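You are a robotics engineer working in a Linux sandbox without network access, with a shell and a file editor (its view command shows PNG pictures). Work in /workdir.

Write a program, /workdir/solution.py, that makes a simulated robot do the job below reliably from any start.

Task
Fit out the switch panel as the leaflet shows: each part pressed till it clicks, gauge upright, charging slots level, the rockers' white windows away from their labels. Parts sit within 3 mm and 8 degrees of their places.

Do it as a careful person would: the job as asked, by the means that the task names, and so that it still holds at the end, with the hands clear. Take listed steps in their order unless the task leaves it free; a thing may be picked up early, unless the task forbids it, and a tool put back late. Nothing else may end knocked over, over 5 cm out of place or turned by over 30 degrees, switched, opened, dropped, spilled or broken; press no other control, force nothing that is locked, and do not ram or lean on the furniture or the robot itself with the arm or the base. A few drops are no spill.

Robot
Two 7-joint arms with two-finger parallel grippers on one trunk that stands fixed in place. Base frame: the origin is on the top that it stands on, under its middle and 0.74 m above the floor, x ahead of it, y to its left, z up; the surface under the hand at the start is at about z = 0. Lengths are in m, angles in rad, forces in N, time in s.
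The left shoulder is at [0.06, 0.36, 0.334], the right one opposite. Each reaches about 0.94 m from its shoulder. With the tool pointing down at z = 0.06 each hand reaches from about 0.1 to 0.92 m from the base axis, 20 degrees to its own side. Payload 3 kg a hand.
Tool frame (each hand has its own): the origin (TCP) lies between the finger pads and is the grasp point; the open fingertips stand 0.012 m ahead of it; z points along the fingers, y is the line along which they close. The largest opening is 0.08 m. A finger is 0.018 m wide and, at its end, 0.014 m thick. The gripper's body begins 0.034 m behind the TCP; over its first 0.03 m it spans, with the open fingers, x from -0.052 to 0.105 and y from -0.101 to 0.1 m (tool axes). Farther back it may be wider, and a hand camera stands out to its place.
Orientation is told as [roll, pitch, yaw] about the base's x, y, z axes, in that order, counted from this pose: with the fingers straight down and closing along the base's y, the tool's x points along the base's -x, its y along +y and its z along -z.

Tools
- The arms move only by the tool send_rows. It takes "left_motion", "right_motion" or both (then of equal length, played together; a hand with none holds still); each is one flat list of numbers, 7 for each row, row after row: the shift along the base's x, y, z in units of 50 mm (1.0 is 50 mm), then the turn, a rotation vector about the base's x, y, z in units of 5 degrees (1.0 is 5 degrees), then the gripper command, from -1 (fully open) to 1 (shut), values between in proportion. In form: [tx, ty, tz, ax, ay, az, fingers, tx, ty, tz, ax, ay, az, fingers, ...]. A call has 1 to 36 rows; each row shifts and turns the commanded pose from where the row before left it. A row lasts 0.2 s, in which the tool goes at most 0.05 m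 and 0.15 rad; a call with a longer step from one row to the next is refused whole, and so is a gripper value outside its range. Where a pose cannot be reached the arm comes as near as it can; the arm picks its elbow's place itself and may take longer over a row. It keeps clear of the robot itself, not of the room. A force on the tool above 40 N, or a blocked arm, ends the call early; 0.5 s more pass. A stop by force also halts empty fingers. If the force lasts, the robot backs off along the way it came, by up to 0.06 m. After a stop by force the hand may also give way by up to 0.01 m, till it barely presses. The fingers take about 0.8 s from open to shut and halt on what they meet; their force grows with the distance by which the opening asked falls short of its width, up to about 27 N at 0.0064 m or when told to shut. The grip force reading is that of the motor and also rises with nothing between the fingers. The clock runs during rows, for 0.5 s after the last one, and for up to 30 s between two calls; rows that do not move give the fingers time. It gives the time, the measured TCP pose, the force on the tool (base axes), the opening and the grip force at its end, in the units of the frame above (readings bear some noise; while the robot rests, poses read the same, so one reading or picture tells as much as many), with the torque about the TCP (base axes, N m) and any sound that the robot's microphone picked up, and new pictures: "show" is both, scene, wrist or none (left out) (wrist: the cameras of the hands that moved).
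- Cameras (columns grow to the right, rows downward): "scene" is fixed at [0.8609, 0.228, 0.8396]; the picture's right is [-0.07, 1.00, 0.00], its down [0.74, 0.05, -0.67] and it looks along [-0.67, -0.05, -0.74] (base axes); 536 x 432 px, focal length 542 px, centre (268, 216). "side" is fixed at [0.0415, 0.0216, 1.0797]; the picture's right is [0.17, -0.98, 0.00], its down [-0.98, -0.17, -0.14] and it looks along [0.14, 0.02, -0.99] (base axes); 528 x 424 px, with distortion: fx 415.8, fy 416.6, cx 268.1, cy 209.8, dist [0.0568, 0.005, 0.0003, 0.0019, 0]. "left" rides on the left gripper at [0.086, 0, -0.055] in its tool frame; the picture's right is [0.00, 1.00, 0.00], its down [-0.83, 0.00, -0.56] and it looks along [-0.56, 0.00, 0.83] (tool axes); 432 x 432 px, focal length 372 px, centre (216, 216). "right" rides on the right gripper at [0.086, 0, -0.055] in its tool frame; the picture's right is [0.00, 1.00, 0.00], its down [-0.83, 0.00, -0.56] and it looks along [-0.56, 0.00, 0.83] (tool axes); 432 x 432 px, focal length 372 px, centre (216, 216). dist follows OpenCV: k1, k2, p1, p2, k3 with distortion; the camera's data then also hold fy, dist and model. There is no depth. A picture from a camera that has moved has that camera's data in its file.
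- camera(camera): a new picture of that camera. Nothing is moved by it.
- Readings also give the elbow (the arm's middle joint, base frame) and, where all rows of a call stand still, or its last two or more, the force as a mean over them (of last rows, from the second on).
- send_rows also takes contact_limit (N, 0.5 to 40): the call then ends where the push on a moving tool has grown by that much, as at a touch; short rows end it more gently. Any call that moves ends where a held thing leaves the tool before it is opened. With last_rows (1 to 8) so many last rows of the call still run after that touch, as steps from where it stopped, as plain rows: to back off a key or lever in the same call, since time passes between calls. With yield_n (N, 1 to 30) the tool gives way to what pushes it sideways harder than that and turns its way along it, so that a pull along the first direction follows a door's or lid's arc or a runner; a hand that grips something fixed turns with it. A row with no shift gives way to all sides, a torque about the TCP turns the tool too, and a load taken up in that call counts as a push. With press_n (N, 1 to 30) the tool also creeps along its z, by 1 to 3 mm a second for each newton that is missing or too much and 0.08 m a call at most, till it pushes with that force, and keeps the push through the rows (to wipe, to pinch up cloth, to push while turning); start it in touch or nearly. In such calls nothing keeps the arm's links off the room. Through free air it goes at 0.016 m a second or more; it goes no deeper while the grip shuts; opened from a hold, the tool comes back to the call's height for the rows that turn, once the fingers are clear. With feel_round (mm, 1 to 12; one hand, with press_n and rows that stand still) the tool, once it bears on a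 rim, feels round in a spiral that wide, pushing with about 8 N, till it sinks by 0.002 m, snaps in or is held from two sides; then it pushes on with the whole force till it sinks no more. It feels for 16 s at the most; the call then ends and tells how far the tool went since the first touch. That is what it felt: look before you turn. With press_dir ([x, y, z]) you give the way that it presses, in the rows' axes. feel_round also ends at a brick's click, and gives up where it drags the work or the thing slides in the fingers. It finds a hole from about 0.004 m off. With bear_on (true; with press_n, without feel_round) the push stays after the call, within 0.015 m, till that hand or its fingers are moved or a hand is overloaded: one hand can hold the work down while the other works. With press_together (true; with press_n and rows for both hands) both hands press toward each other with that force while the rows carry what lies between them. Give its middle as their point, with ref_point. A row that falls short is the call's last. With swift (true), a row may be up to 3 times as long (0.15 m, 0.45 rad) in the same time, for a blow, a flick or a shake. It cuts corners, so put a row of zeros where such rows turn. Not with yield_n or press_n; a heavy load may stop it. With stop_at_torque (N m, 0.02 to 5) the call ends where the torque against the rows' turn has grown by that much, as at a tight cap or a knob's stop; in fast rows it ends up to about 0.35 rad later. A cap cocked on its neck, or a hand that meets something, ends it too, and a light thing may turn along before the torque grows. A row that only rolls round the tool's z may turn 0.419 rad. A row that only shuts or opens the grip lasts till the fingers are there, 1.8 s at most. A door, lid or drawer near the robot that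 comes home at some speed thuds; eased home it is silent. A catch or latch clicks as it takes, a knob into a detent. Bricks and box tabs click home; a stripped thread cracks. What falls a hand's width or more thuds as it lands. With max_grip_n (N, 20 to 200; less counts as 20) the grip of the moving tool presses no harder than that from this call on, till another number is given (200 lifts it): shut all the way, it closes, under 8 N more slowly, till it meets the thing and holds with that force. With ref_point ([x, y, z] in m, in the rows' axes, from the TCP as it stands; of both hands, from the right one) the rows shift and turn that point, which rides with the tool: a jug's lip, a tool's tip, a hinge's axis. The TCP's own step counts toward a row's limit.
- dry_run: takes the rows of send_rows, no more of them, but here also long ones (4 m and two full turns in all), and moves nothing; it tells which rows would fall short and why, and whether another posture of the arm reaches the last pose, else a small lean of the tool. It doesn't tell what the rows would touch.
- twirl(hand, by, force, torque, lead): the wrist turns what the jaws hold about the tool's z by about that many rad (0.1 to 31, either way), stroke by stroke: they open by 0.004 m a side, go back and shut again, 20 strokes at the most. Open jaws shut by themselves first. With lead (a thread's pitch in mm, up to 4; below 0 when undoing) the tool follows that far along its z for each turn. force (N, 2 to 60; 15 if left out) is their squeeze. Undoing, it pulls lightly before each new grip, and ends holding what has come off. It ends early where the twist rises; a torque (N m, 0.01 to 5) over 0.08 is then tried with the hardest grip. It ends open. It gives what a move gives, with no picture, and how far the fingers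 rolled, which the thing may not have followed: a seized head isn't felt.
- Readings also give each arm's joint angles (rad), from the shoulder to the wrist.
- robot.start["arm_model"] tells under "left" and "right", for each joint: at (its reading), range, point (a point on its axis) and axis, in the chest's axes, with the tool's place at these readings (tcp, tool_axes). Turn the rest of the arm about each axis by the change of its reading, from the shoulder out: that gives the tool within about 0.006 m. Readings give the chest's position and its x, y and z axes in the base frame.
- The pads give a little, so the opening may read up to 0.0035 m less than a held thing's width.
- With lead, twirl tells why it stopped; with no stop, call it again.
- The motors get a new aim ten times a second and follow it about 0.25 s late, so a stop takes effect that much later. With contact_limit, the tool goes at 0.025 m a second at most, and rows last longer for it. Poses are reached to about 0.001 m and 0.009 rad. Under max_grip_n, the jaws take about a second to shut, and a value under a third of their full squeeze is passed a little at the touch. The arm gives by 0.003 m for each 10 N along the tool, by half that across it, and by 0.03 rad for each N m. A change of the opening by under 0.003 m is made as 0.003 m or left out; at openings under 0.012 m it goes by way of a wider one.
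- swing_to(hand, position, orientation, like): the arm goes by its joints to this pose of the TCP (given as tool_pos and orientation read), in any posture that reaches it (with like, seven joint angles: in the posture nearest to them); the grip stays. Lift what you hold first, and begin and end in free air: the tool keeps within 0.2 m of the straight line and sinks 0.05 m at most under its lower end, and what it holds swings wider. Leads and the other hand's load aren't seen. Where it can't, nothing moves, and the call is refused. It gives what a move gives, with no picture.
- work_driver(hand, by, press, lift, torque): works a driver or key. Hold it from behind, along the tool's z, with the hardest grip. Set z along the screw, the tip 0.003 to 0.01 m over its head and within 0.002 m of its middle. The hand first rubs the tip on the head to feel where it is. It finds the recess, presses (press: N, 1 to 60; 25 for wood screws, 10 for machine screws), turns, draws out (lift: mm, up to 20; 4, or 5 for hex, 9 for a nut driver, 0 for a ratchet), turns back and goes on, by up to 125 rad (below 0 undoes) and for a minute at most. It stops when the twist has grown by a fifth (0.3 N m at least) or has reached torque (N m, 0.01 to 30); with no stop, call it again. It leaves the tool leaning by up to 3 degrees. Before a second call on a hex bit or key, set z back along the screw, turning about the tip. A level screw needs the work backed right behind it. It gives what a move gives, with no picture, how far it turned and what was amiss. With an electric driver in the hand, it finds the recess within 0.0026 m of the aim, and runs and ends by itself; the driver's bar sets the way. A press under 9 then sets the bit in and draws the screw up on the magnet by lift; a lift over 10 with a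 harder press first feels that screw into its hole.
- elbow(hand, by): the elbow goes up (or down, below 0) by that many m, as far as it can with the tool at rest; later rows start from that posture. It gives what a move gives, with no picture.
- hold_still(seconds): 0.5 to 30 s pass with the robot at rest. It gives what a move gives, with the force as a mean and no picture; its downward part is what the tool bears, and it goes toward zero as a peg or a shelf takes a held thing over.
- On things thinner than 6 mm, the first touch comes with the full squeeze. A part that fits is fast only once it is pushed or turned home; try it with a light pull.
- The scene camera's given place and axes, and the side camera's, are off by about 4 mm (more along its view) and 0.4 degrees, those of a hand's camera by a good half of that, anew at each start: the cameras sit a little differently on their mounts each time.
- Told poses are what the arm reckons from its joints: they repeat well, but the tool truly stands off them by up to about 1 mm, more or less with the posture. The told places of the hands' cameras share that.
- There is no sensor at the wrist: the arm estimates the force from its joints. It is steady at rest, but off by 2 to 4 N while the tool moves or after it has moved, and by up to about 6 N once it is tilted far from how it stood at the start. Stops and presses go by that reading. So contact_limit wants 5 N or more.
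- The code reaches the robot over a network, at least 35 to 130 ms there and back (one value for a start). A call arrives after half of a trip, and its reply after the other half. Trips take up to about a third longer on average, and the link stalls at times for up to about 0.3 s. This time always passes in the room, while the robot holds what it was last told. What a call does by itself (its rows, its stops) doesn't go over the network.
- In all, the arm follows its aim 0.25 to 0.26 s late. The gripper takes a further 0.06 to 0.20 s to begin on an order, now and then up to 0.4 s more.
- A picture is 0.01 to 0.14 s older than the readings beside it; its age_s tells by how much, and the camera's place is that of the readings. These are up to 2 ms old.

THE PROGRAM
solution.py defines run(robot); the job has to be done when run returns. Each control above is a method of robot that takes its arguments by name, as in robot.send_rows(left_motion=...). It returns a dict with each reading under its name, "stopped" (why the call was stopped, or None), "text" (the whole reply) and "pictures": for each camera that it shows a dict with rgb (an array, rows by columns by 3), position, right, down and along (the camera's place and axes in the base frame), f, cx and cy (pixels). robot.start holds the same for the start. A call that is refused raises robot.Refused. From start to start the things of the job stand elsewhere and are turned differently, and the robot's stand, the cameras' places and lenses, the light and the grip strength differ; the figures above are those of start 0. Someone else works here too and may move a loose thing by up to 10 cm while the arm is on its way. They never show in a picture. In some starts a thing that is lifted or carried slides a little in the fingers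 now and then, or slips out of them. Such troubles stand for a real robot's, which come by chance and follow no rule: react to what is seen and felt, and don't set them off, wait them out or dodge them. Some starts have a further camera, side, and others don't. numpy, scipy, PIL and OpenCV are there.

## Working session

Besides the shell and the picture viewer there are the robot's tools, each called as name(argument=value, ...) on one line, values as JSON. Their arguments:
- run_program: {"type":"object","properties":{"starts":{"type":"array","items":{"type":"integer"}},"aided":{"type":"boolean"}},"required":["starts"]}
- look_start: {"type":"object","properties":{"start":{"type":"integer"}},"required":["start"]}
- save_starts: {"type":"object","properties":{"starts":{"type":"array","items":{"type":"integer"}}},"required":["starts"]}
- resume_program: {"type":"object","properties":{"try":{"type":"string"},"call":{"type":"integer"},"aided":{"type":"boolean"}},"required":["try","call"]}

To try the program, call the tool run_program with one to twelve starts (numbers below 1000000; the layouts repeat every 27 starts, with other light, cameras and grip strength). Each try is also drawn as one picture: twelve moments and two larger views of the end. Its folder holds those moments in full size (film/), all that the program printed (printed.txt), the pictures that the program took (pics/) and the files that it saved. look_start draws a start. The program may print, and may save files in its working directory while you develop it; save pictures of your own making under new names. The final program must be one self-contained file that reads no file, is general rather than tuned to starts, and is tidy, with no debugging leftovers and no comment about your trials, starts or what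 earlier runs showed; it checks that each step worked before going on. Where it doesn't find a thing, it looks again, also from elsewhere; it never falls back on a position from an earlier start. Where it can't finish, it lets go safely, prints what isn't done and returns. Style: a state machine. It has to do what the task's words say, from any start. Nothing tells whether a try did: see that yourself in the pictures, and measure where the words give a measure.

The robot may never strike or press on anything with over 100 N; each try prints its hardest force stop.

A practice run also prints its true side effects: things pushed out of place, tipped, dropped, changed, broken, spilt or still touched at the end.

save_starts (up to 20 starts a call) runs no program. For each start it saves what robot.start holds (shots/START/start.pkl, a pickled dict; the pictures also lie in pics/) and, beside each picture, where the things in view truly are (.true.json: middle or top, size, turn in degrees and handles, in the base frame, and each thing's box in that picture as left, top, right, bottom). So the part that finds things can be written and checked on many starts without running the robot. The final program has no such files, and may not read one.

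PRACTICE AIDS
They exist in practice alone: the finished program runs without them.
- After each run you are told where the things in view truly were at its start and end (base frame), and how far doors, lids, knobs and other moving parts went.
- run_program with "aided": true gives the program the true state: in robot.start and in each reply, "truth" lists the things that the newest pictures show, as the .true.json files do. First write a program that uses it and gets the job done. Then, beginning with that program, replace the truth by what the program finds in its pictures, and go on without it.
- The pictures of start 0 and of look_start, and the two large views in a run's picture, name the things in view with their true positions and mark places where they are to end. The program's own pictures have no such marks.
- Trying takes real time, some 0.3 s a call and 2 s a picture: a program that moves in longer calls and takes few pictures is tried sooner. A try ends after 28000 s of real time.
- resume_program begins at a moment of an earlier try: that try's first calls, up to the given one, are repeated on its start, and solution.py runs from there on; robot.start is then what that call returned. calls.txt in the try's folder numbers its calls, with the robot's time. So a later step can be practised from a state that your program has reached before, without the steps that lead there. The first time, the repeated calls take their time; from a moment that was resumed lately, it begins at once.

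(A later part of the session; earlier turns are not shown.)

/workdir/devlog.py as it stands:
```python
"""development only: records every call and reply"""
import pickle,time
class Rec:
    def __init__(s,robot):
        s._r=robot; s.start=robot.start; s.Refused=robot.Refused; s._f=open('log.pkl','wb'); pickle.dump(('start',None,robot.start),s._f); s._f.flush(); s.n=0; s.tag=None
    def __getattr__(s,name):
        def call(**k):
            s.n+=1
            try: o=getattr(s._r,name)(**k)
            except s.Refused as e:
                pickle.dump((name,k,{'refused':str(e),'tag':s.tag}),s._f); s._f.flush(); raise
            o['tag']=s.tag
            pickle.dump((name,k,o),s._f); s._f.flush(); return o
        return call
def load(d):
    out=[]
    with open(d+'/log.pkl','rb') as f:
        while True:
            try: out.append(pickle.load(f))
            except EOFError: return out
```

```bash
cd /workdir; cat $(ls -d runs/* | tail -1)/printed.txt | grep -v "^left\|^chest"
```

```text
offset 1.5 0
line right t 0.8 gap [0.0007 0.0035] q-pred 0.006 F [-0.6, 0.3, -0.8] w 0.0345 []
line right t 0.9 gap [0.001  0.0082] q-pred 0.008 F [-0.5, 0.7, 0.3] w 0.0345 []
     51.8 [0.3683, 0.1189, 0.0995] [0.003, 0.0, -1.419] F [-0.5, 0.7, 0.3] M [-0.01, -0.08, -0.16] w 0.0345 26.7 None {'taken': '', 'arm_model': {'left': {'at': [-0.27646, -0.24731, 0.03752, 2.51572, 0.01117, 0.87179, -0.24662], 'range': [[-2.86234, 2.86234], [-1.72788, 1.72788], [-2.86234, 2.86234], [0.10472, 3.03687], [-2.86234, 2.86234], [-0.57596, 3.12414], [-3.64774, 2.07694]], 'point': [[0.06, 0.36, 0.0], [0.06, 0.36, 0.0], [-0.0144, 0.3389, 0.3064], [0.0633, 0.3577, 0.3266], [0.4003, 0.4419, 0.1431], [0.4003, 0.4419, 0.1431], [0.4857, 0.4635, 0.0362]], 'axis': [[0.0, 0.0, -1.0], [-0.2729, 0.962,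 0.0], [0.2355, 0.0668, -0.9696], [-0.2376, 0.9713, 0.0092], [-0.7429, -0.1878, 0.6425], [-0.2446, 0.9696, 0.0006], [-0.0011, -0.0009, 1.0]], 'slides': [False, False, False, False, False, False, False], 'tcp': [0.4858, 0.4636, -0.0638], 'tool_axes': [[-1.0, -0.0005, -0.0011], [-0.0005, 1.0, 0.0009], [0.0011, 0.0009, -1.0]]}, 'right': {'at': [0.48241, 0.19897, 0.08447, 1.93609, -0.01972, 1.00758, 0.57421], 'range': [[-2.86234, 2.86234], [-1.72788, 1.72788], [-2.86234, 2.86234], [0.10472, 3.03687], [-2.86234, 2.86234], [-0.57596, 3.12414], [-3.64774, 2.07694]], 'point': [[0.06, -0.36, 0.0], [0.06, -0.36, 0.0], [0.1153, -0.331, 0.3098], [0.1835, -0.2875, 0.2936], [0.4936, -0.0881, 0.1582], [0.4936, -0.0881, 0.1582], [0.5674, -0.0402, 0.0512]], 'axis': [[0.0, 0.0, 1.0], [-0.4639, 0.8859, 0.0], [0.175, 0.0917, 0.9803], [-0.5355, 0.8443, 0.0167], [0.7091, 0.4603, -0.5342], [-0.5445, 0.8388, 0.0], [-0.0002, -0.0001, -1.0]], 'slides': [False, False, False, False, False, False, False], 'tcp': [0.5674, -0.0402, -0.0488], 'tool_axes': [[-1.0, -0.0016, 0.0002], [-0.0016, 1.0, -0.0001], [-0.0002, -0.0001, -1.0]]}}}
     53.0 [0.3679, 0.1187, 0.098] [0.002, 0.0, -1.419] F [-0.12, 0.29, -0.14] M [0.05, -0.08, -0.04] w 0.0345 26.6 None {}
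     54.2 [0.3679, 0.1186, 0.0957] [0.002, 0.0, -1.419] F [-0.39, 0.41, 0.52] M [-0.02, -0.02, -0.01] w 0.0345 26.8 None {}
     55.4 [0.368, 0.1186, 0.0936] [0.002, 0.0, -1.419] F [-0.16, -0.03, 0.64] M [0.0, -0.03, -0.02] w 0.0345 26.5 None {}
     56.5 [0.3675, 0.1189, 0.0927] [0.0, -0.002, -1.417] F [-1.97, -1.29, 3.86] M [-0.08, 0.06, -0.08] w 0.0345 27.5 None {}
     57.7 [0.3673, 0.119, 0.0921] [-0.002, -0.002, -1.417] F [-4.41, -2.63, 7.28] M [-0.04, 0.16, -0.05] w 0.0345 27.1 None {}
     58.9 [0.3679, 0.1189, 0.0875] [0.0, -0.002, -1.419] F [-2.84, -0.08, 0.65] M [-0.01, 0.0, -0.13] w 0.0345 27.3 None {}
[0.353, 0.154, 0.026] {'name': 'charging outlet', 'centre': [0.368, 0.118, 0.065], 'size': [0.036, 0.036, 0.041], 'yaw': 178.0, 'tilt': 1, 'foot_top_z': [0.044, 0.086]}
line right t 0.9 gap [0.001  0.0028] q-pred 0.008 F [1.2, -0.2, -1.8] w 0.0345 []
offset 0 2.2
line right t 0.8 gap [0.0009 0.0035] q-pred 0.005 F [2.1, 0.7, -0.9] w 0.0345 []
line right t 0.8 gap [0.0004 0.002 ] q-pred 0.015 F [-0.8, -1.1, -1.0] w 0.0345 []
     61.4 [0.3682, 0.121, 0.0992] [-0.005, 0.0, -1.419] F [-2.84, -0.08, 0.65] M [0.09, -0.2, -0.08] w 0.0345 27.5 None {'taken': '', 'arm_model': {'left': {'at': [-0.27646, -0.24731, 0.03752, 2.51572, 0.01117, 0.87179, -0.24662], 'range': [[-2.86234, 2.86234], [-1.72788, 1.72788], [-2.86234, 2.86234], [0.10472, 3.03687], [-2.86234, 2.86234], [-0.57596, 3.12414], [-3.64774, 2.07694]], 'point': [[0.06, 0.36, 0.0], [0.06, 0.36, 0.0], [-0.0144, 0.3389, 0.3064], [0.0633, 0.3577, 0.3266], [0.4003, 0.4419, 0.1431], [0.4003, 0.4419, 0.1431], [0.4857, 0.4635, 0.0362]], 'axis': [[0.0, 0.0, -1.0], [-0.2729, 0.962, 0.0], [0.2355, 0.0668, -0.9696], [-0.2376, 0.9713, 0.0092], [-0.7429, -0.1878, 0.6425], [-0.2446, 0.9696, 0.0006], [-0.0011, -0.0009, 1.0]],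 'slides': [False, False, False, False, False, False, False], 'tcp': [0.4858, 0.4636, -0.0638], 'tool_axes': [[-1.0, -0.0005, -0.0011], [-0.0005, 1.0, 0.0009], [0.0011, 0.0009, -1.0]]}, 'right': {'at': [0.48241, 0.19897, 0.08447, 1.93609, -0.01972, 1.00758, 0.57421], 'range': [[-2.86234, 2.86234], [-1.72788, 1.72788], [-2.86234, 2.86234], [0.10472, 3.03687], [-2.86234, 2.86234], [-0.57596, 3.12414], [-3.64774, 2.07694]], 'point': [[0.06, -0.36, 0.0], [0.06, -0.36, 0.0], [0.1153, -0.331, 0.3098], [0.1835, -0.2875, 0.2936], [0.4936, -0.0881, 0.1582], [0.4936, -0.0881, 0.1582], [0.5674, -0.0402, 0.0512]], 'axis': [[0.0, 0.0, 1.0], [-0.4639, 0.8859, 0.0], [0.175, 0.0917, 0.9803], [-0.5355, 0.8443, 0.0167], [0.7091, 0.4603, -0.5342], [-0.5445, 0.8388, 0.0], [-0.0002, -0.0001, -1.0]], 'slides': [False, False, False, False, False, False, False], 'tcp': [0.5674, -0.0402, -0.0488], 'tool_axes': [[-1.0, -0.0016, 0.0002], [-0.0016, 1.0, -0.0001], [-0.0002, -0.0001, -1.0]]}}}
     62.5 [0.3681, 0.1209, 0.0971] [-0.007, 0.0, -1.419] F [-1.3, -0.27, -0.11] M [0.06, -0.29, -0.04] w 0.0345 26.5 None {}
     63.7 [0.3681, 0.121, 0.0955] [-0.007, 0.0, -1.419] F [-1.05, -0.27, 0.05] M [-0.02, -0.21, -0.13] w 0.0345 26.8 None {}
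     64.9 [0.3681, 0.1213, 0.0939] [-0.005, 0.002, -1.419] F [-0.94, -0.28, 2.33] M [-0.02, -0.29, -0.01] w 0.0345 27.3 None {}
     66.0 [0.3681, 0.1213, 0.0939] [-0.005, 0.0, -1.419] F [-1.77, -1.43, 6.17] M [-0.05, -0.28, -0.02] w 0.0345 27.0 None {}
     67.2 [0.3682, 0.1214, 0.0939] [-0.005, 0.0, -1.419] F [-3.03, -2.97, 11.23] M [-0.08, -0.29, -0.02] w 0.0345 27.6 None {}
     68.4 [0.3683, 0.1217, 0.0939] [-0.005, 0.0, -1.419] F [-4.12, -4.3, 16.2] M [-0.12, -0.3, -0.03] w 0.0345 27.5 None {}
[0.353, 0.154, 0.026] {'name': 'charging outlet', 'centre': [0.368, 0.121, 0.072], 'size': [0.036, 0.036, 0.041], 'yaw': 178.0, 'tilt': 1, 'foot_top_z': [0.051, 0.092]}
   STOP stopped in row 3 (right hand): it sank and bears again, or is held from two sides; the commanded pose is now the measured one
     74.9 [0.3666, 0.1196, 0.0646] [-0.007, 0.033, -1.41] F [-0.17, -0.88, 6.13] M [-0.11, -0.04, -0.15] w 0.0345 26.9 stopped in row 3 (right hand): it sank and bears again, or is held from two sides; the commanded pose is now the measured one {'the right tool went since the first touch': [-0.0017, -0.002, -0.0292]}
['clock: 74.9', 'the right tool went since the first touch: [-0.0017, -0.002, -0.0292]', 'stopped in row 3 (right hand): it sank and bears again, or is held from two sides; the commanded pose is now the measured one']
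[0.352, 0.155, 0.026] {'name': 'charging outlet', 'centre': [0.367, 0.119, 0.043], 'size': [0.036, 0.036, 0.041], 'yaw': 178.0, 'tilt': 0, 'foot_top_z': [0.022, 0.063]}
line right t 0.8 gap [0.001  0.0028] q-pred 0.004 F [0.3, -1.1, -1.5] w 0.0345 []
offset -3 0
line right t 0.8 gap [0.0009 0.0037] q-pred 0.006 F [0.2, -0.2, -3.2] w 0.0345 []
line right t 0.9 gap [0.0002 0.0046] q-pred 0.007 F [0.7, 0.7, 0.5] w 0.0345 []
     77.4 [0.3637, 0.1195, 0.0993] [-0.009, 0.004, -1.42] F [-0.17, -0.88, 6.13] M [-0.02, 0.04, -0.1] w 0.0345 26.7 None {'taken': '', 'arm_model': {'left': {'at': [-0.27646, -0.24731, 0.03752, 2.51572, 0.01117, 0.87179, -0.24662], 'range': [[-2.86234, 2.86234], [-1.72788, 1.72788], [-2.86234, 2.86234], [0.10472, 3.03687], [-2.86234, 2.86234], [-0.57596, 3.12414], [-3.64774, 2.07694]], 'point': [[0.06, 0.36, 0.0], [0.06, 0.36, 0.0], [-0.0144, 0.3389, 0.3064], [0.0633, 0.3577, 0.3266], [0.4003, 0.4419, 0.1431], [0.4003, 0.4419, 0.1431], [0.4857, 0.4635, 0.0362]], 'axis': [[0.0, 0.0, -1.0], [-0.2729, 0.962, 0.0], [0.2355, 0.0668, -0.9696], [-0.2376, 0.9713, 0.0092], [-0.7429, -0.1878, 0.6425], [-0.2446, 0.9696, 0.0006], [-0.0011, -0.0009, 1.0]], 'slides': [False, False, False, False, False, False, False], 'tcp': [0.4858, 0.4636, -0.0638], 'tool_axes': [[-1.0, -0.0005, -0.0011], [-0.0005, 1.0, 0.0009], [0.0011, 0.0009, -1.0]]}, 'right': {'at': [0.48241, 0.19897, 0.08447, 1.93609, -0.01972, 1.00758, 0.57421], 'range': [[-2.86234, 2.86234], [-1.72788, 1.72788], [-2.86234, 2.86234], [0.10472, 3.03687], [-2.86234, 2.86234], [-0.57596, 3.12414], [-3.64774, 2.07694]], 'point': [[0.06, -0.36, 0.0], [0.06, -0.36, 0.0], [0.1153, -0.331, 0.3098], [0.1835, -0.2875, 0.2936], [0.4936, -0.0881, 0.1582], [0.4936, -0.0881, 0.1582], [0.5674, -0.0402, 0.0512]], 'axis': [[0.0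, 0.0, 1.0], [-0.4639, 0.8859, 0.0], [0.175, 0.0917, 0.9803], [-0.5355, 0.8443, 0.0167], [0.7091, 0.4603, -0.5342], [-0.5445, 0.8388, 0.0], [-0.0002, -0.0001, -1.0]], 'slides': [False, False, False, False, False, False, False], 'tcp': [0.5674, -0.0402, -0.0488], 'tool_axes': [[-1.0, -0.0016, 0.0002], [-0.0016, 1.0, -0.0001], [-0.0002, -0.0001, -1.0]]}}, 'the right tool went since the first touch': [-0.0017, -0.002, -0.0292]}
     78.6 [0.3638, 0.1198, 0.0972] [-0.011, 0.001, -1.419] F [0.91, 0.84, 0.28] M [-0.09, -0.04, -0.13] w 0.0345 27.0 None {}
     79.7 [0.3639, 0.1199, 0.0951] [-0.011, 0.001, -1.419] F [1.23, 1.05, 0.78] M [-0.09, 0.0, -0.1] w 0.0345 26.8 None {}
     80.9 [0.3637, 0.1201, 0.0938] [-0.011, 0.003, -1.419] F [1.48, 0.95, 3.64] M [-0.13, 0.13, -0.11] w 0.0345 27.1 None {}
     82.1 [0.3638, 0.1201, 0.0937] [-0.012, 0.001, -1.419] F [0.99, 0.02, 7.29] M [-0.16, 0.19, -0.09] w 0.0345 26.9 None {}
     83.3 [0.3639, 0.1202, 0.0937] [-0.016, 0.002, -1.419] F [0.13, -1.6, 12.28] M [-0.21, 0.27, -0.08] w 0.0345 27.0 None {}
     84.4 [0.3642, 0.1204, 0.0934] [-0.01, 0.002, -1.417] F [0.67, -2.22, 16.32] M [-0.25, 0.18, -0.08] w 0.0345 26.9 None {}
[0.352, 0.155, 0.026] {'name': 'charging outlet', 'centre': [0.364, 0.119, 0.072], 'size': [0.036, 0.036, 0.041], 'yaw': 178.0, 'tilt': 3, 'foot_top_z': [0.05, 0.093]}
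   STOP stopped in row 3 (right hand): it sank and bears again, or is held from two sides; the commanded pose is now the measured one
     91.9 [0.3648, 0.1231, 0.084] [0.042, 0.019, -1.45] F [1.33, 0.22, 7.62] M [-0.11, 0.23, -0.05] w 0.0345 27.0 stopped in row 3 (right hand): it sank and bears again, or is held from two sides; the commanded pose is now the measured one {'the right tool went since the first touch': [0.0006, 0.0028, -0.0094]}
['clock: 91.9', 'the right tool went since the first touch: [0.0006, 0.0028, -0.0094]', 'stopped in row 3 (right hand): it sank and bears again, or is held from two sides; the commanded pose is now the measured one']
[0.352, 0.155, 0.026] {'name': 'charging outlet', 'centre': [0.366, 0.12, 0.063], 'size': [0.036, 0.036, 0.041], 'yaw': 176.0, 'tilt': 8, 'foot_top_z': [0.04, 0.087]}
line right t 0.9 gap [0.0005 0.003 ] q-pred 0.079 F [0.9, 0.6, -1.2] w 0.0345 []
offset 0 -4
line right t 0.7 gap [0.001  0.0045] q-pred 0.004 F [1.4, 0.7, -0.6] w 0.0345 []
line right t 0.8 gap [0.001  0.0074] q-pred 0.006 F [-0.5, 1.2, 0.1] w 0.0345 []
     94.3 [0.3647, 0.1182, 0.099] [-0.004, 0.004, -1.426] F [1.33, 0.22, 7.62] M [-0.09, -0.13, -0.12] w 0.0345 27.3 None {'taken': '', 'arm_model': {'left': {'at': [-0.27646, -0.24731, 0.03752, 2.51572, 0.01117, 0.87179, -0.24662], 'range': [[-2.86234, 2.86234], [-1.72788, 1.72788], [-2.86234, 2.86234], [0.10472, 3.03687], [-2.86234, 2.86234], [-0.57596, 3.12414], [-3.64774, 2.07694]], 'point': [[0.06, 0.36, 0.0], [0.06, 0.36, 0.0], [-0.0144, 0.3389, 0.3064], [0.0633, 0.3577, 0.3266], [0.4003, 0.4419, 0.1431], [0.4003, 0.4419, 0.1431], [0.4857, 0.4635, 0.0362]], 'axis': [[0.0, 0.0, -1.0], [-0.2729, 0.962, 0.0], [0.2355, 0.0668, -0.9696], [-0.2376, 0.9713, 0.0092], [-0.7429, -0.1878, 0.6425], [-0.2446, 0.9696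, 0.0006], [-0.0011, -0.0009, 1.0]], 'slides': [False, False, False, False, False, False, False], 'tcp': [0.4858, 0.4636, -0.0638], 'tool_axes': [[-1.0, -0.0005, -0.0011], [-0.0005, 1.0, 0.0009], [0.0011, 0.0009, -1.0]]}, 'right': {'at': [0.48241, 0.19897, 0.08447, 1.93609, -0.01972, 1.00758, 0.57421], 'range': [[-2.86234, 2.86234], [-1.72788, 1.72788], [-2.86234, 2.86234], [0.10472, 3.03687], [-2.86234, 2.86234], [-0.57596, 3.12414], [-3.64774, 2.07694]], 'point': [[0.06, -0.36, 0.0], [0.06, -0.36, 0.0], [0.1153, -0.331, 0.3098], [0.1835, -0.2875, 0.2936], [0.4936, -0.0881, 0.1582], [0.4936, -0.0881, 0.1582], [0.5674, -0.0402, 0.0512]], 'axis': [[0.0, 0.0, 1.0], [-0.4639, 0.8859, 0.0], [0.175, 0.0917, 0.9803], [-0.5355, 0.8443, 0.0167], [0.7091, 0.4603, -0.5342], [-0.5445, 0.8388, 0.0], [-0.0002, -0.0001, -1.0]], 'slides': [False, False, False, False, False, False, False], 'tcp': [0.5674, -0.0402, -0.0488], 'tool_axes': [[-1.0, -0.0016, 0.0002], [-0.0016, 1.0, -0.0001], [-0.0002, -0.0001, -1.0]]}}, 'the right tool went since the first touch': [0.0006, 0.0028, -0.0094]}
     95.5 [0.3646, 0.1186, 0.097] [-0.004, 0.004, -1.426] F [-0.83, 1.26, -0.01] M [-0.19, -0.16, -0.09] w 0.0345 26.7 None {}
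     96.7 [0.3644, 0.1187, 0.0942] [-0.004, 0.004, -1.426] F [-0.14, 0.56, 0.02] M [-0.01, -0.06, -0.04] w 0.0345 27.0 None {}
     97.9 [0.365, 0.119, 0.0929] [-0.004, 0.004, -1.426] F [-0.14, 0.02, 0.33] M [0.17, -0.06, -0.14] w 0.0345 26.8 None {}
     99.0 [0.365, 0.1194, 0.0919] [-0.004, 0.004, -1.426] F [-0.4, 0.5, 2.86] M [0.11, -0.13, -0.17] w 0.0345 27.4 None {}
     100.2 [0.3652, 0.1196, 0.0918] [-0.007, 0.002, -1.426] F [-0.82, -0.54, 8.63] M [-0.05, -0.03, -0.16] w 0.0345 26.7 None {}
     101.4 [0.3654, 0.1199, 0.0916] [-0.009, 0.003, -1.426] F [0.03, 0.11, 12.03] M [-0.03, -0.02, -0.15] w 0.0345 26.7 None {}
[0.352, 0.155, 0.026] {'name': 'charging outlet', 'centre': [0.366, 0.117, 0.071], 'size': [0.036, 0.036, 0.041], 'yaw': 177.0, 'tilt': 9, 'foot_top_z': [0.048, 0.094]}
line right t 0.8 gap [0.0055 0.0022] q-pred 0.015 F [-0.1, -0.2, -2.1] w 0.0345 []
```

```bash
cd /workdir; cat meas.py | head -80; cat t9.py | head -90; cat dump.py mont.py
```

```text
from dev2 import *
from devlog import load
def overlay(view,shape,C,hidden=lambda p:np.zeros(len(p),bool),sz=200,sc=3,col=(0,0,255)):
    pts,uv,n=view.edge_points(shape,C,hidden)
    c=view.pixels(carry(C,shape.middle[None]))[0]; c=np.clip(c,sz/2,432-sz/2).round(); 
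    im=cv2.getRectSubPix(view.rgb[:,:,::-1].copy(),(sz,sz),(c[0]-.5,c[1]-.5)); im=(255*(im/255).clip(0,1)**0.7).astype(np.uint8)
    im=cv2.resize(im,None,fx=sc,fy=sc,interpolation=cv2.INTER_CUBIC)
    for p in (uv-c+sz/2+.5)*sc-.5: cv2.circle(im,(int(p[0]*8),int(p[1]*8)),8,col,-1,cv2.LINE_AA,3)
    return im
def grid(ims,cols,f):
    ims=list(ims)
    while len(ims)%cols: ims.append(np.zeros_like(ims[0]))
    cv2.imwrite(f,np.vstack([np.hstack(ims[i:i+cols]) for i in range(0,len(ims),cols)]))
def fitdims(make,dims,views,T0,sig=[2e-3]*3+[0.05]*3,rounds=4,reach0=(8,6,4,3),fixed=(),vs=[5e-4]*3+[2e-3]*3):
    """joint fit of dims, object pose, and per-view pose error"""
    names=[k for k in dims if k not in fixed]; n=len(views)
    x=np.zeros(6+6*n); sg=np.r_[sig,vs*n]
    def S(shape): return [Sighting(v,shape,lambda x,i=i,v=v: inverse(v.pose@nudge(x[6+6*i:12+6*i]))@T0@nudge(x[:6])) for i,v in enumerate(views)]
    x,sh=refine(S(make(dims)),sg,reach0)
    for r in range(rounds):
        reach=[4,3,2,1.5,1.5,1.5][r]
        shape=make(dims); rows=[];ms=[];ws=[]
        alts=[make({**dims,k:dims[k]+0.01}) for k in names]
        for s in S(shape):
            C=s.place(x); pts,uv,nr=s.view.edge_points(shape,C,s.hidden)
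            m,st=s.view.nearest_edges(uv,nr,reach)
            moved=np.array([s.place(x+1e-5*c) for c in np.eye(len(x))])
            J=((s.view.pixels(carry(moved,pts))-uv)*nr).sum(2).T/1e-5
            Jd=[]
            for a in alts:
                d,i=cKDTree(a.edges[:,:3]+1e-3*a.edges[:,3:6]).query(pts+1e-3*shape.edges[cKDTree(shape.edges[:,:3]).query(pts)[1],3:6])
                j=((s.view.pixels(carry(C,a.edges[i,:3]))-uv)*nr).sum(1)/0.01; j[d>3e-5]=0; Jd.append(j)
            rows.append(np.hstack([J,np.array(Jd).T])); ms.append(m); ws.append(st**2/(st**2+64))
        J=np.vstack(rows);m=np.concatenate(ms);w0=np.concatenate(ws); sgg=np.r_[sg,[1.0]*len(names)]; xx=np.r_[x,np.zeros(len(names))]; step=np.zeros(len(xx))
        for _ in range(6):
            w=w0/(1+((m-J@step)/(0.3*reach))**2)**2/0.6**2
            H=J.T@(J*w[:,None])+np.diag(sgg**-2.); step=np.linalg.solve(H,J.T@(w*m)-xx/sgg**2)
        x=x+step[:len(x)]; dims={**dims,**{k:dims[k]+v for k,v in zip(names,step[len(x):])}}
    sd=np.sqrt(np.diag(np.linalg.inv(H)))[len(x):]
    print({k:f'{dims[k]:.2f}({e:.2f})' for k,e in zip(names,sd)},'rms',np.sqrt(np.average((m-J@step)**2,weights=w)))
    return dims,x,S(make(dims))
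def getviews(L,pre,cam=None):
    out=[]
    for n,k,o in L:
        if n=='camera' and o['tag'] and o['tag'][0].startswith(pre):
            v=View(list(o['pictures'].values())[0],cam or Camera(),o['tag'][3]); v.rtool=o['tag'][2]; v.tag=o['tag'][0]; v.truth={t['name']:t for t in o.get('truth',[])}; out.append(v)
    return out
from meas import *
import sys
L5=load('runs/005_start0');L8=load('runs/008_start13')
def gauge(d): return Shape(Solid('black',[(-d['L'],d['rb']-d['c']),(d['c']-d['L'],d['rb']),(0,d['rb'])]),Solid('metal',[(0,d['R']),(d['h1'],d['R']),(d['H'],d['R2'])]),Solid('white',[(d['H']+.05,d['rd'])]))
def charging(d): return Shape(Solid('black',[(-d['L'],d['rb']-d['c']),(d['c']-d['L'],d['rb']),(0,d['rb'])]),Solid('teal',[(0,d['R']),(d['h1'],d['R']),(d['H'],d['R2'])]))
def power(d): return Shape(Solid('metal',[(-d['L'],d['rb']-d['c']),(d['c']-d['L'],d['rb']),(0,d['rb'])]),Solid('white',[(0,d['R']),(d['h1'],d['R']),(d['H'],d['R2'])]),Solid('grey',[(d['H']+.05,d['rd'])]))
def knob(d): return Shape(Solid('black',[(0,d['R']),(d['h1'],d['R']),(d['H'],d['R2'])]))
def dimmer(d): return Shape(Solid('black',[(-d['L'],d['b']-d['c'],d['b']-d['c']),(d['c']-d['L'],d['b'],d['b']),(0,d['b'],d['b'])]),Solid('grey',[(0,d['R'],d['R']),(d['H'],d['R'],d['R'])]),Solid('metal',[(d['H'],d['rs']),(d['Hs']-1,d['rs']),(d['Hs'],d['rs']-1)]))
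def rocker(d): return Shape(Solid('black',[(-d['L'],d['bx']-d['c'],d['by']-d['c']),(d['c']-d['L'],d['bx'],d['by']),(0,d['bx'],d['by'])]),Solid('black',[(0,d['fx'],d['fy']),(d['f'],d['fx'],d['fy'])]),Solid('red',[(d['f'],d['cx'],d['cy']),(d['H']-d['cc'],d['cx'],d['cy']),(d['H'],d['cx']-d['cc'],d['cy']-d['cc'])]))
def ori(v):
    g=cv2.GaussianBlur(v.rgb,(0,0),1.0); gx=cv2.Sobel(g,-1,1,0)/8; gy=cv2.Sobel(g,-1,0,1)/8
    xx,yy,xy=(gx*gx).sum(2),(gy*gy).sum(2),(gx*gy).sum(2); t=xx+yy+25
    return np.dstack([(xx-yy)/t,2*xy/t])
def align(shape,V,T):
    """shift each view's told pose so that the model lands on the picture"""
    for v in V:
        O=ori(v); C=inverse(v.pose)@T
        pts,uv,n=v.edge_points(shape,C,lambda p:np.zeros(len(p),bool)); w=np.column_stack([n[:,0]**2-n[:,1]**2,2*n[:,0]*n[:,1]])
        sh=np.array(list(itertools.product(np.arange(-14,15),repeat=2)),float)
        s=(sample(O,uv[None]+sh[:,None])*w).sum(2).mean(1); b=sh[s.argmax()]*C[2,3]/v.focal
        v.told=v.told@shift(-b[0],-b[1],0); print('  shift',b*1000,s.max().round(2),end='')
    print()
jobs={'gauge':(gauge,dict(L=28,rb=23.6,c=2,R=28,h1=9,H=11,R2=26,rd=25),[(L8,'battery'),(L5,'battery')],'battery gauge',0,('L','c')),
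'charging':(charging,dict(L=30,rb=13.6,c=2,R=18,h1=9.5,H=11,R2=16.5),[(L5,'charging'),(L8,'charging')],'charging outlet',0,('c',)),
'power':(power,dict(L=30,rb=12.1,c=2,R=16.5,h1=10,H=11,R2=15.5,rd=10.5),[(L5,'power')],'power outlet',82,()),
'knob':(knob,dict(R=13,h1=18,H=20,R2=11.5),[(L5,'knob')],'dimmer knob',0,()),
'dimmer':(dimmer,dict(L=22,b=11.6,c=2,R=17,H=8,rs=2.8,Hs=22),[(L8,'dimmer'),(L5,'dimmer')],'dimmer unit',76,()),
'rocker':(rocker,dict(L=28,bx=10,by=18,c=2,fx=13,fy=22,f=3,cx=10,cy=18,H=13,cc=1),[(L8,'red')],'red rocker switch',84,())}
ims=[]
for k,(mk,d0,srcs,name,tilt,fixed) in jobs.items():
  for L,pre in srcs:
    V=getviews(L,pre); t=V[0].truth[name]; print(k,len(V)); shape=mk(d0)
    T0=shift(*t['centre'])@turn('z',(t['yaw']+180)*DEG)@turn('y',tilt*DEG)@shift(*-shape.middle)
    T0=shift(0,0,-carry(T0,shape.corners)[:,2].min())@T0
    align(shape,V,T0)
    d,x,S=fitdims(mk,dict(d0),V,T0,sig=[1e-3]*3+([0.02]*3 if tilt else [1e-4]*3),rounds=6,reach0=(3,2),vs=[1e-3,1e-3,3e-4]+[1e-3]*3,fixed=fixed)
    T=T0@nudge(x[:6]); print('  ',T[:3,3],np.arccos(T[2,2])/DEG,carry(T,S[0].shape.corners)[:,2].min())
    ims+=[overlay(s.view,s.shape,s.place(x),sz=170,sc=1.8) for s in (S[1:3] if k!='rocker' else S[:4])]
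grid(ims,5,'v/a.png')
import sys,cv2,numpy as np
from devlog import load
# dump.py run out scale cols crop prefix
L=load(sys.argv[1]); out=sys.argv[2]; sc=float(sys.argv[3]); cols=int(sys.argv[4]); sz=int(sys.argv[5]); pre=tuple(sys.argv[6].split(',')) if len(sys.argv)>6 else ('',)
ims=[]
for i,(n,k,o) in enumerate(L):
    if n=='camera' and o['tag'] and o['tag'][0].startswith(pre):
        im=list(o['pictures'].values())[0]['rgb'][:,:,::-1].copy()
        if sz: im=cv2.getRectSubPix(im,(sz,sz),(216,216))
        else: im=cv2.resize(im,(432,432))
        im=(255*(im/255.)**0.7).astype(np.uint8)
        im=cv2.resize(im,None,fx=sc,fy=sc,interpolation=cv2.INTER_CUBIC); cv2.putText(im,f'{i} {o["tag"][0]}',(4,14),0,0.5,(0,255,255),1); ims.append(im)
while len(ims)%cols: ims.append(np.zeros_like(ims[0]))
cv2.imwrite(out,np.vstack([np.hstack(ims[i:i+cols]) for i in range(0,len(ims),cols)]))
import sys,cv2,numpy as np
out,sc,cols=sys.argv[1],float(sys.argv[2]),int(sys.argv[3]); fs=sys.argv[4:]
ims=[]
for f in fs:
    r=f.endswith(':r'); f=f[:-2] if r else f
    if f.endswith('.pkl'):
        import pickle; o=pickle.load(open(f,'rb')); im=list(o['o']['pictures'].values())[0]['rgb'][:,:,::-1].copy()
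    else: im=cv2.imread(f)
    if r: im=im[::-1,::-1].copy()
    im=cv2.resize(im,None,fx=sc,fy=sc,interpolation=cv2.INTER_CUBIC); cv2.putText(im,f.split('/')[-1][:-4],(4,14),0,0.5,(0,255,255),1); ims.append(im)
H=max(i.shape[0] for i in ims); W=max(i.shape[1] for i in ims)
ims=[cv2.copyMakeBorder(i,0,H-i.shape[0],0,W-i.shape[1],0) for i in ims]
while len(ims)%cols: ims.append(np.zeros_like(ims[0]))
cv2.imwrite(out,np.vstack([np.hstack(ims[i:i+cols]) for i in range(0,len(ims),cols)]))
```

```bash
cd /workdir; python3 - <<'EOF'
import pickle,numpy as np
b=pickle.load(open('runs/007_start6/bound.pkl','rb')); print(type(b),len(b)); print(b[0] if not isinstance(b,dict) else list(b.items())[0])
EOF
python3 dump.py runs/008_start13 v/a.png 1.6 5 160 battery,red; ls t*.py; grep -n "bound" t*.py | head
```

```text
<class 'list'> 328
('right', 'own', array([ 0.175, -0.073,  0.248,  2.494,  0.014,  1.321,  1.59 ]), array([-0.511, -0.445, -0.157,  2.292, -0.072,  1.29 ,  0.066]), [array([[-0.38547349,  0.7651494 , -0.5157098 ,  0.3614    ],
       [ 0.9225233 ,  0.3080719 , -0.23247036, -0.2246    ],
       [-0.01899886, -0.56536546, -0.82462169,  0.2001    ],
       [ 0.        ,  0.        ,  0.        ,  1.        ]]), array([[-0.43117756,  0.7497616 , -0.50193969,  0.35712882],
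       [ 0.89998994,  0.3178946 , -0.29826353, -0.23016228],
       [-0.06406263, -0.58034521, -0.81184692,  0.16408   ],
       [ 0.        ,  0.        ,  0.        ,  1.        ]]), array([[-0.47561459,  0.73392777, -0.48491317,  0.35285764],
       [ 0.87300698,  0.3261857 , -0.36257649, -0.23572456],
       [-0.10793321, -0.59577925, -0.79586274,  0.12806   ],
       [ 0.        ,  0.        ,  0.        ,  1.        ]]), array([[-0.51856537,  0.71772601, -0.46471425,  0.34858646],
       [ 0.84170752,  0.33290431, -0.42509195, -0.24128684],
       [-0.15039417, -0.61159145, -0.77674803,  0.09204   ],
       [ 0.        ,  0.        ,  0.        ,  1.        ]]), array([[-0.55981799,  0.70123624, -0.44144257,  0.34431527],
       [ 0.80624599,  0.33801728, -0.48550152, -0.24684912],
       [-0.19123604, -0.62770379, -0.75459706,  0.05602   ],
       [ 0.        ,  0.        ,  0.        ,  1.        ]]), array([[-0.59916896,  0.68453983, -0.41521294,  0.34004409],
       [ 0.76679731,  0.34149939, -0.54350717, -0.2524114 ],
       [-0.23025734, -0.64403679, -0.72951914,  0.02      ],
       [ 0.        ,  0.        ,  0.        ,  1.        ]]), array([[-0.59916896,  0.68453983, -0.41521294,  0.33350973],
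       [ 0.76679731,  0.34149939, -0.54350717, -0.25492181],
       [-0.23025734, -0.64403679, -0.72951914,  0.02      ],
       [ 0.        ,  0.        ,  0.        ,  1.        ]]), array([[-0.59916896,  0.68453983, -0.41521294,  0.32697537],
       [ 0.76679731,  0.34149939, -0.54350717, -0.25743221],
       [-0.23025734, -0.64403679, -0.72951914,  0.02      ],
       [ 0.        ,  0.        ,  0.        ,  1.        ]]), array([[-0.59916896,  0.68453983, -0.41521294,  0.32044101],
       [ 0.76679731,  0.34149939, -0.54350717, -0.25994261],
       [-0.23025734, -0.64403679, -0.72951914,  0.02      ],
       [ 0.        ,  0.        ,  0.        ,  1.        ]]), array([[-0.59916896,  0.68453983, -0.41521294,  0.31390664],
       [ 0.76679731,  0.34149939, -0.54350717, -0.26245301],
       [-0.23025734, -0.64403679, -0.72951914,  0.02      ],
       [ 0.        ,  0.        ,  0.        ,  1.        ]]), array([[-0.59916896,  0.68453983, -0.41521294,  0.30737228],
       [ 0.76679731,  0.34149939, -0.54350717, -0.26496341],
       [-0.23025734, -0.64403679, -0.72951914,  0.02      ],
       [ 0.        ,  0.        ,  0.        ,  1.        ]]), array([[-0.59916896,  0.68453983, -0.41521294,  0.30083792],
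       [ 0.76679731,  0.34149939, -0.54350717, -0.26747381],
       [-0.23025734, -0.64403679, -0.72951914,  0.02      ],
       [ 0.        ,  0.        ,  0.        ,  1.        ]]), array([[-0.59916896,  0.68453983, -0.41521294,  0.29430356],
       [ 0.76679731,  0.34149939, -0.54350717, -0.26998421],
       [-0.23025734, -0.64403679, -0.72951914,  0.02      ],
       [ 0.        ,  0.        ,  0.        ,  1.        ]]), array([[-0.59916896,  0.68453983, -0.41521294,  0.2877692 ],
       [ 0.76679731,  0.34149939, -0.54350717, -0.27249461],
       [-0.23025734, -0.64403679, -0.72951914,  0.02      ],
       [ 0.        ,  0.        ,  0.        ,  1.        ]]), array([[-0.59916896,  0.68453983, -0.41521294,  0.28123483],
       [ 0.76679731,  0.34149939, -0.54350717, -0.27500501],
       [-0.23025734, -0.64403679, -0.72951914,  0.02      ],
       [ 0.        ,  0.        ,  0.        ,  1.        ]]), array([[-0.59916896,  0.68453983, -0.41521294,  0.27470047],
       [ 0.76679731,  0.34149939, -0.54350717, -0.27751541],
       [-0.23025734, -0.64403679, -0.72951914,  0.02      ],
       [ 0.        ,  0.        ,  0.        ,  1.        ]]), array([[-0.59916896,  0.68453983, -0.41521294,  0.26816611],
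       [ 0.76679731,  0.34149939, -0.54350717, -0.28002581],
       [-0.23025734, -0.64403679, -0.72951914,  0.02      ],
       [ 0.        ,  0.        ,  0.        ,  1.        ]]), array([[-0.59916896,  0.68453983, -0.41521294,  0.26163175],
       [ 0.76679731,  0.34149939, -0.54350717, -0.28253621],
       [-0.23025734, -0.64403679, -0.72951914,  0.02      ],
       [ 0.        ,  0.        ,  0.        ,  1.        ]]), array([[-0.59916896,  0.68453983, -0.41521294,  0.25509739],
       [ 0.76679731,  0.34149939, -0.54350717, -0.28504661],
       [-0.23025734, -0.64403679, -0.72951914,  0.02      ],
       [ 0.        ,  0.        ,  0.        ,  1.        ]]), array([[-0.59916896,  0.68453983, -0.41521294,  0.24856302],
       [ 0.76679731,  0.34149939, -0.54350717, -0.28755701],
       [-0.23025734, -0.64403679, -0.72951914,  0.02      ],
       [ 0.        ,  0.        ,  0.        ,  1.        ]]), array([[-0.59916896,  0.68453983, -0.41521294,  0.24202866],
       [ 0.76679731,  0.34149939, -0.54350717, -0.29006741],
       [-0.23025734, -0.64403679, -0.72951914,  0.02      ],
       [ 0.        ,  0.        ,  0.        ,  1.        ]]), array([[-0.59916896,  0.68453983, -0.41521294,  0.2354943 ],
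       [ 0.76679731,  0.34149939, -0.54350717, -0.29257781],
       [-0.23025734, -0.64403679, -0.72951914,  0.02      ],
       [ 0.        ,  0.        ,  0.        ,  1.        ]]), array([[-0.59916896,  0.68453983, -0.41521294,  0.22895994],
       [ 0.76679731,  0.34149939, -0.54350717, -0.29508821],
       [-0.23025734, -0.64403679, -0.72951914,  0.02      ],
       [ 0.        ,  0.        ,  0.        ,  1.        ]]), array([[-0.59916896,  0.68453983, -0.41521294,  0.22242557],
       [ 0.76679731,  0.34149939, -0.54350717, -0.29759861],
       [-0.23025734, -0.64403679, -0.72951914,  0.02      ],
       [ 0.        ,  0.        ,  0.        ,  1.        ]]), array([[-0.59916896,  0.68453983, -0.41521294,  0.21589121],
       [ 0.76679731,  0.34149939, -0.54350717, -0.30010902],
       [-0.23025734, -0.64403679, -0.72951914,  0.02      ],
       [ 0.        ,  0.        ,  0.        ,  1.        ]]), array([[-0.59916896,  0.68453983, -0.41521294,  0.20935685],
       [ 0.76679731,  0.34149939, -0.54350717, -0.30261942],
       [-0.23025734, -0.64403679, -0.72951914,  0.02      ],
       [ 0.        ,  0.        ,  0.        ,  1.        ]]), array([[-0.59916896,  0.68453983, -0.41521294,  0.20282249],
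       [ 0.76679731,  0.34149939, -0.54350717, -0.30512982],
       [-0.23025734, -0.64403679, -0.72951914,  0.02      ],
       [ 0.        ,  0.        ,  0.        ,  1.        ]]), array([[-0.59916896,  0.68453983, -0.41521294,  0.19628813],
       [ 0.76679731,  0.34149939, -0.54350717, -0.30764022],
       [-0.23025734, -0.64403679, -0.72951914,  0.02      ],
       [ 0.        ,  0.        ,  0.        ,  1.        ]]), array([[-0.59916896,  0.68453983, -0.41521294,  0.18975376],
       [ 0.76679731,  0.34149939, -0.54350717, -0.31015062],
       [-0.23025734, -0.64403679, -0.72951914,  0.02      ],
       [ 0.        ,  0.        ,  0.        ,  1.        ]]), array([[-0.59916896,  0.68453983, -0.41521294,  0.1832194 ],
       [ 0.76679731,  0.34149939, -0.54350717, -0.31266102],
       [-0.23025734, -0.64403679, -0.72951914,  0.02      ],
       [ 0.        ,  0.        ,  0.        ,  1.        ]]), array([[-0.59916896,  0.68453983, -0.41521294,  0.17668504],
       [ 0.76679731,  0.34149939, -0.54350717, -0.31517142],
       [-0.23025734, -0.64403679, -0.72951914,  0.02      ],
       [ 0.        ,  0.        ,  0.        ,  1.        ]]), array([[-0.59916896,  0.68453983, -0.41521294,  0.17015068],
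       [ 0.76679731,  0.34149939, -0.54350717, -0.31768182],
       [-0.23025734, -0.64403679, -0.72951914,  0.02      ],
       [ 0.        ,  0.        ,  0.        ,  1.        ]]), array([[-0.59916896,  0.68453983, -0.41521294,  0.16361631],
       [ 0.76679731,  0.34149939, -0.54350717, -0.32019222],
       [-0.23025734, -0.64403679, -0.72951914,  0.02      ],
       [ 0.        ,  0.        ,  0.        ,  1.        ]]), array([[-0.59916896,  0.68453983, -0.41521294,  0.15708195],
       [ 0.76679731,  0.34149939, -0.54350717, -0.32270262],
       [-0.23025734, -0.64403679, -0.72951914,  0.02      ],
       [ 0.        ,  0.        ,  0.        ,  1.        ]]), array([[-0.59916896,  0.68453983, -0.41521294,  0.15054759],
       [ 0.76679731,  0.34149939, -0.54350717, -0.32521302],
       [-0.23025734, -0.64403679, -0.72951914,  0.02      ],
       [ 0.        ,  0.        ,  0.        ,  1.        ]]), array([[-0.59916896,  0.68453983, -0.41521294,  0.14401323],
       [ 0.76679731,  0.34149939, -0.54350717, -0.32772342],
       [-0.23025734, -0.64403679, -0.72951914,  0.02      ],
       [ 0.        ,  0.        ,  0.        ,  1.        ]])], "right hand would fall short: row 26, 27, 28, 29, 30, 31, 32, 33, 34, 35 (row 26: the arm would meet the robot's body; short by 0.005 m and 0.0 rad; no clear posture reaches the last pose from here)")
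t1.py
t2.py
t3.py
t4.py
t5.py
t6.py
t7.py
t8.py
t9.py
truthtab.py
t5.py:4:data=pickle.load(open('runs/007_start6/bound.pkl','rb'))
```

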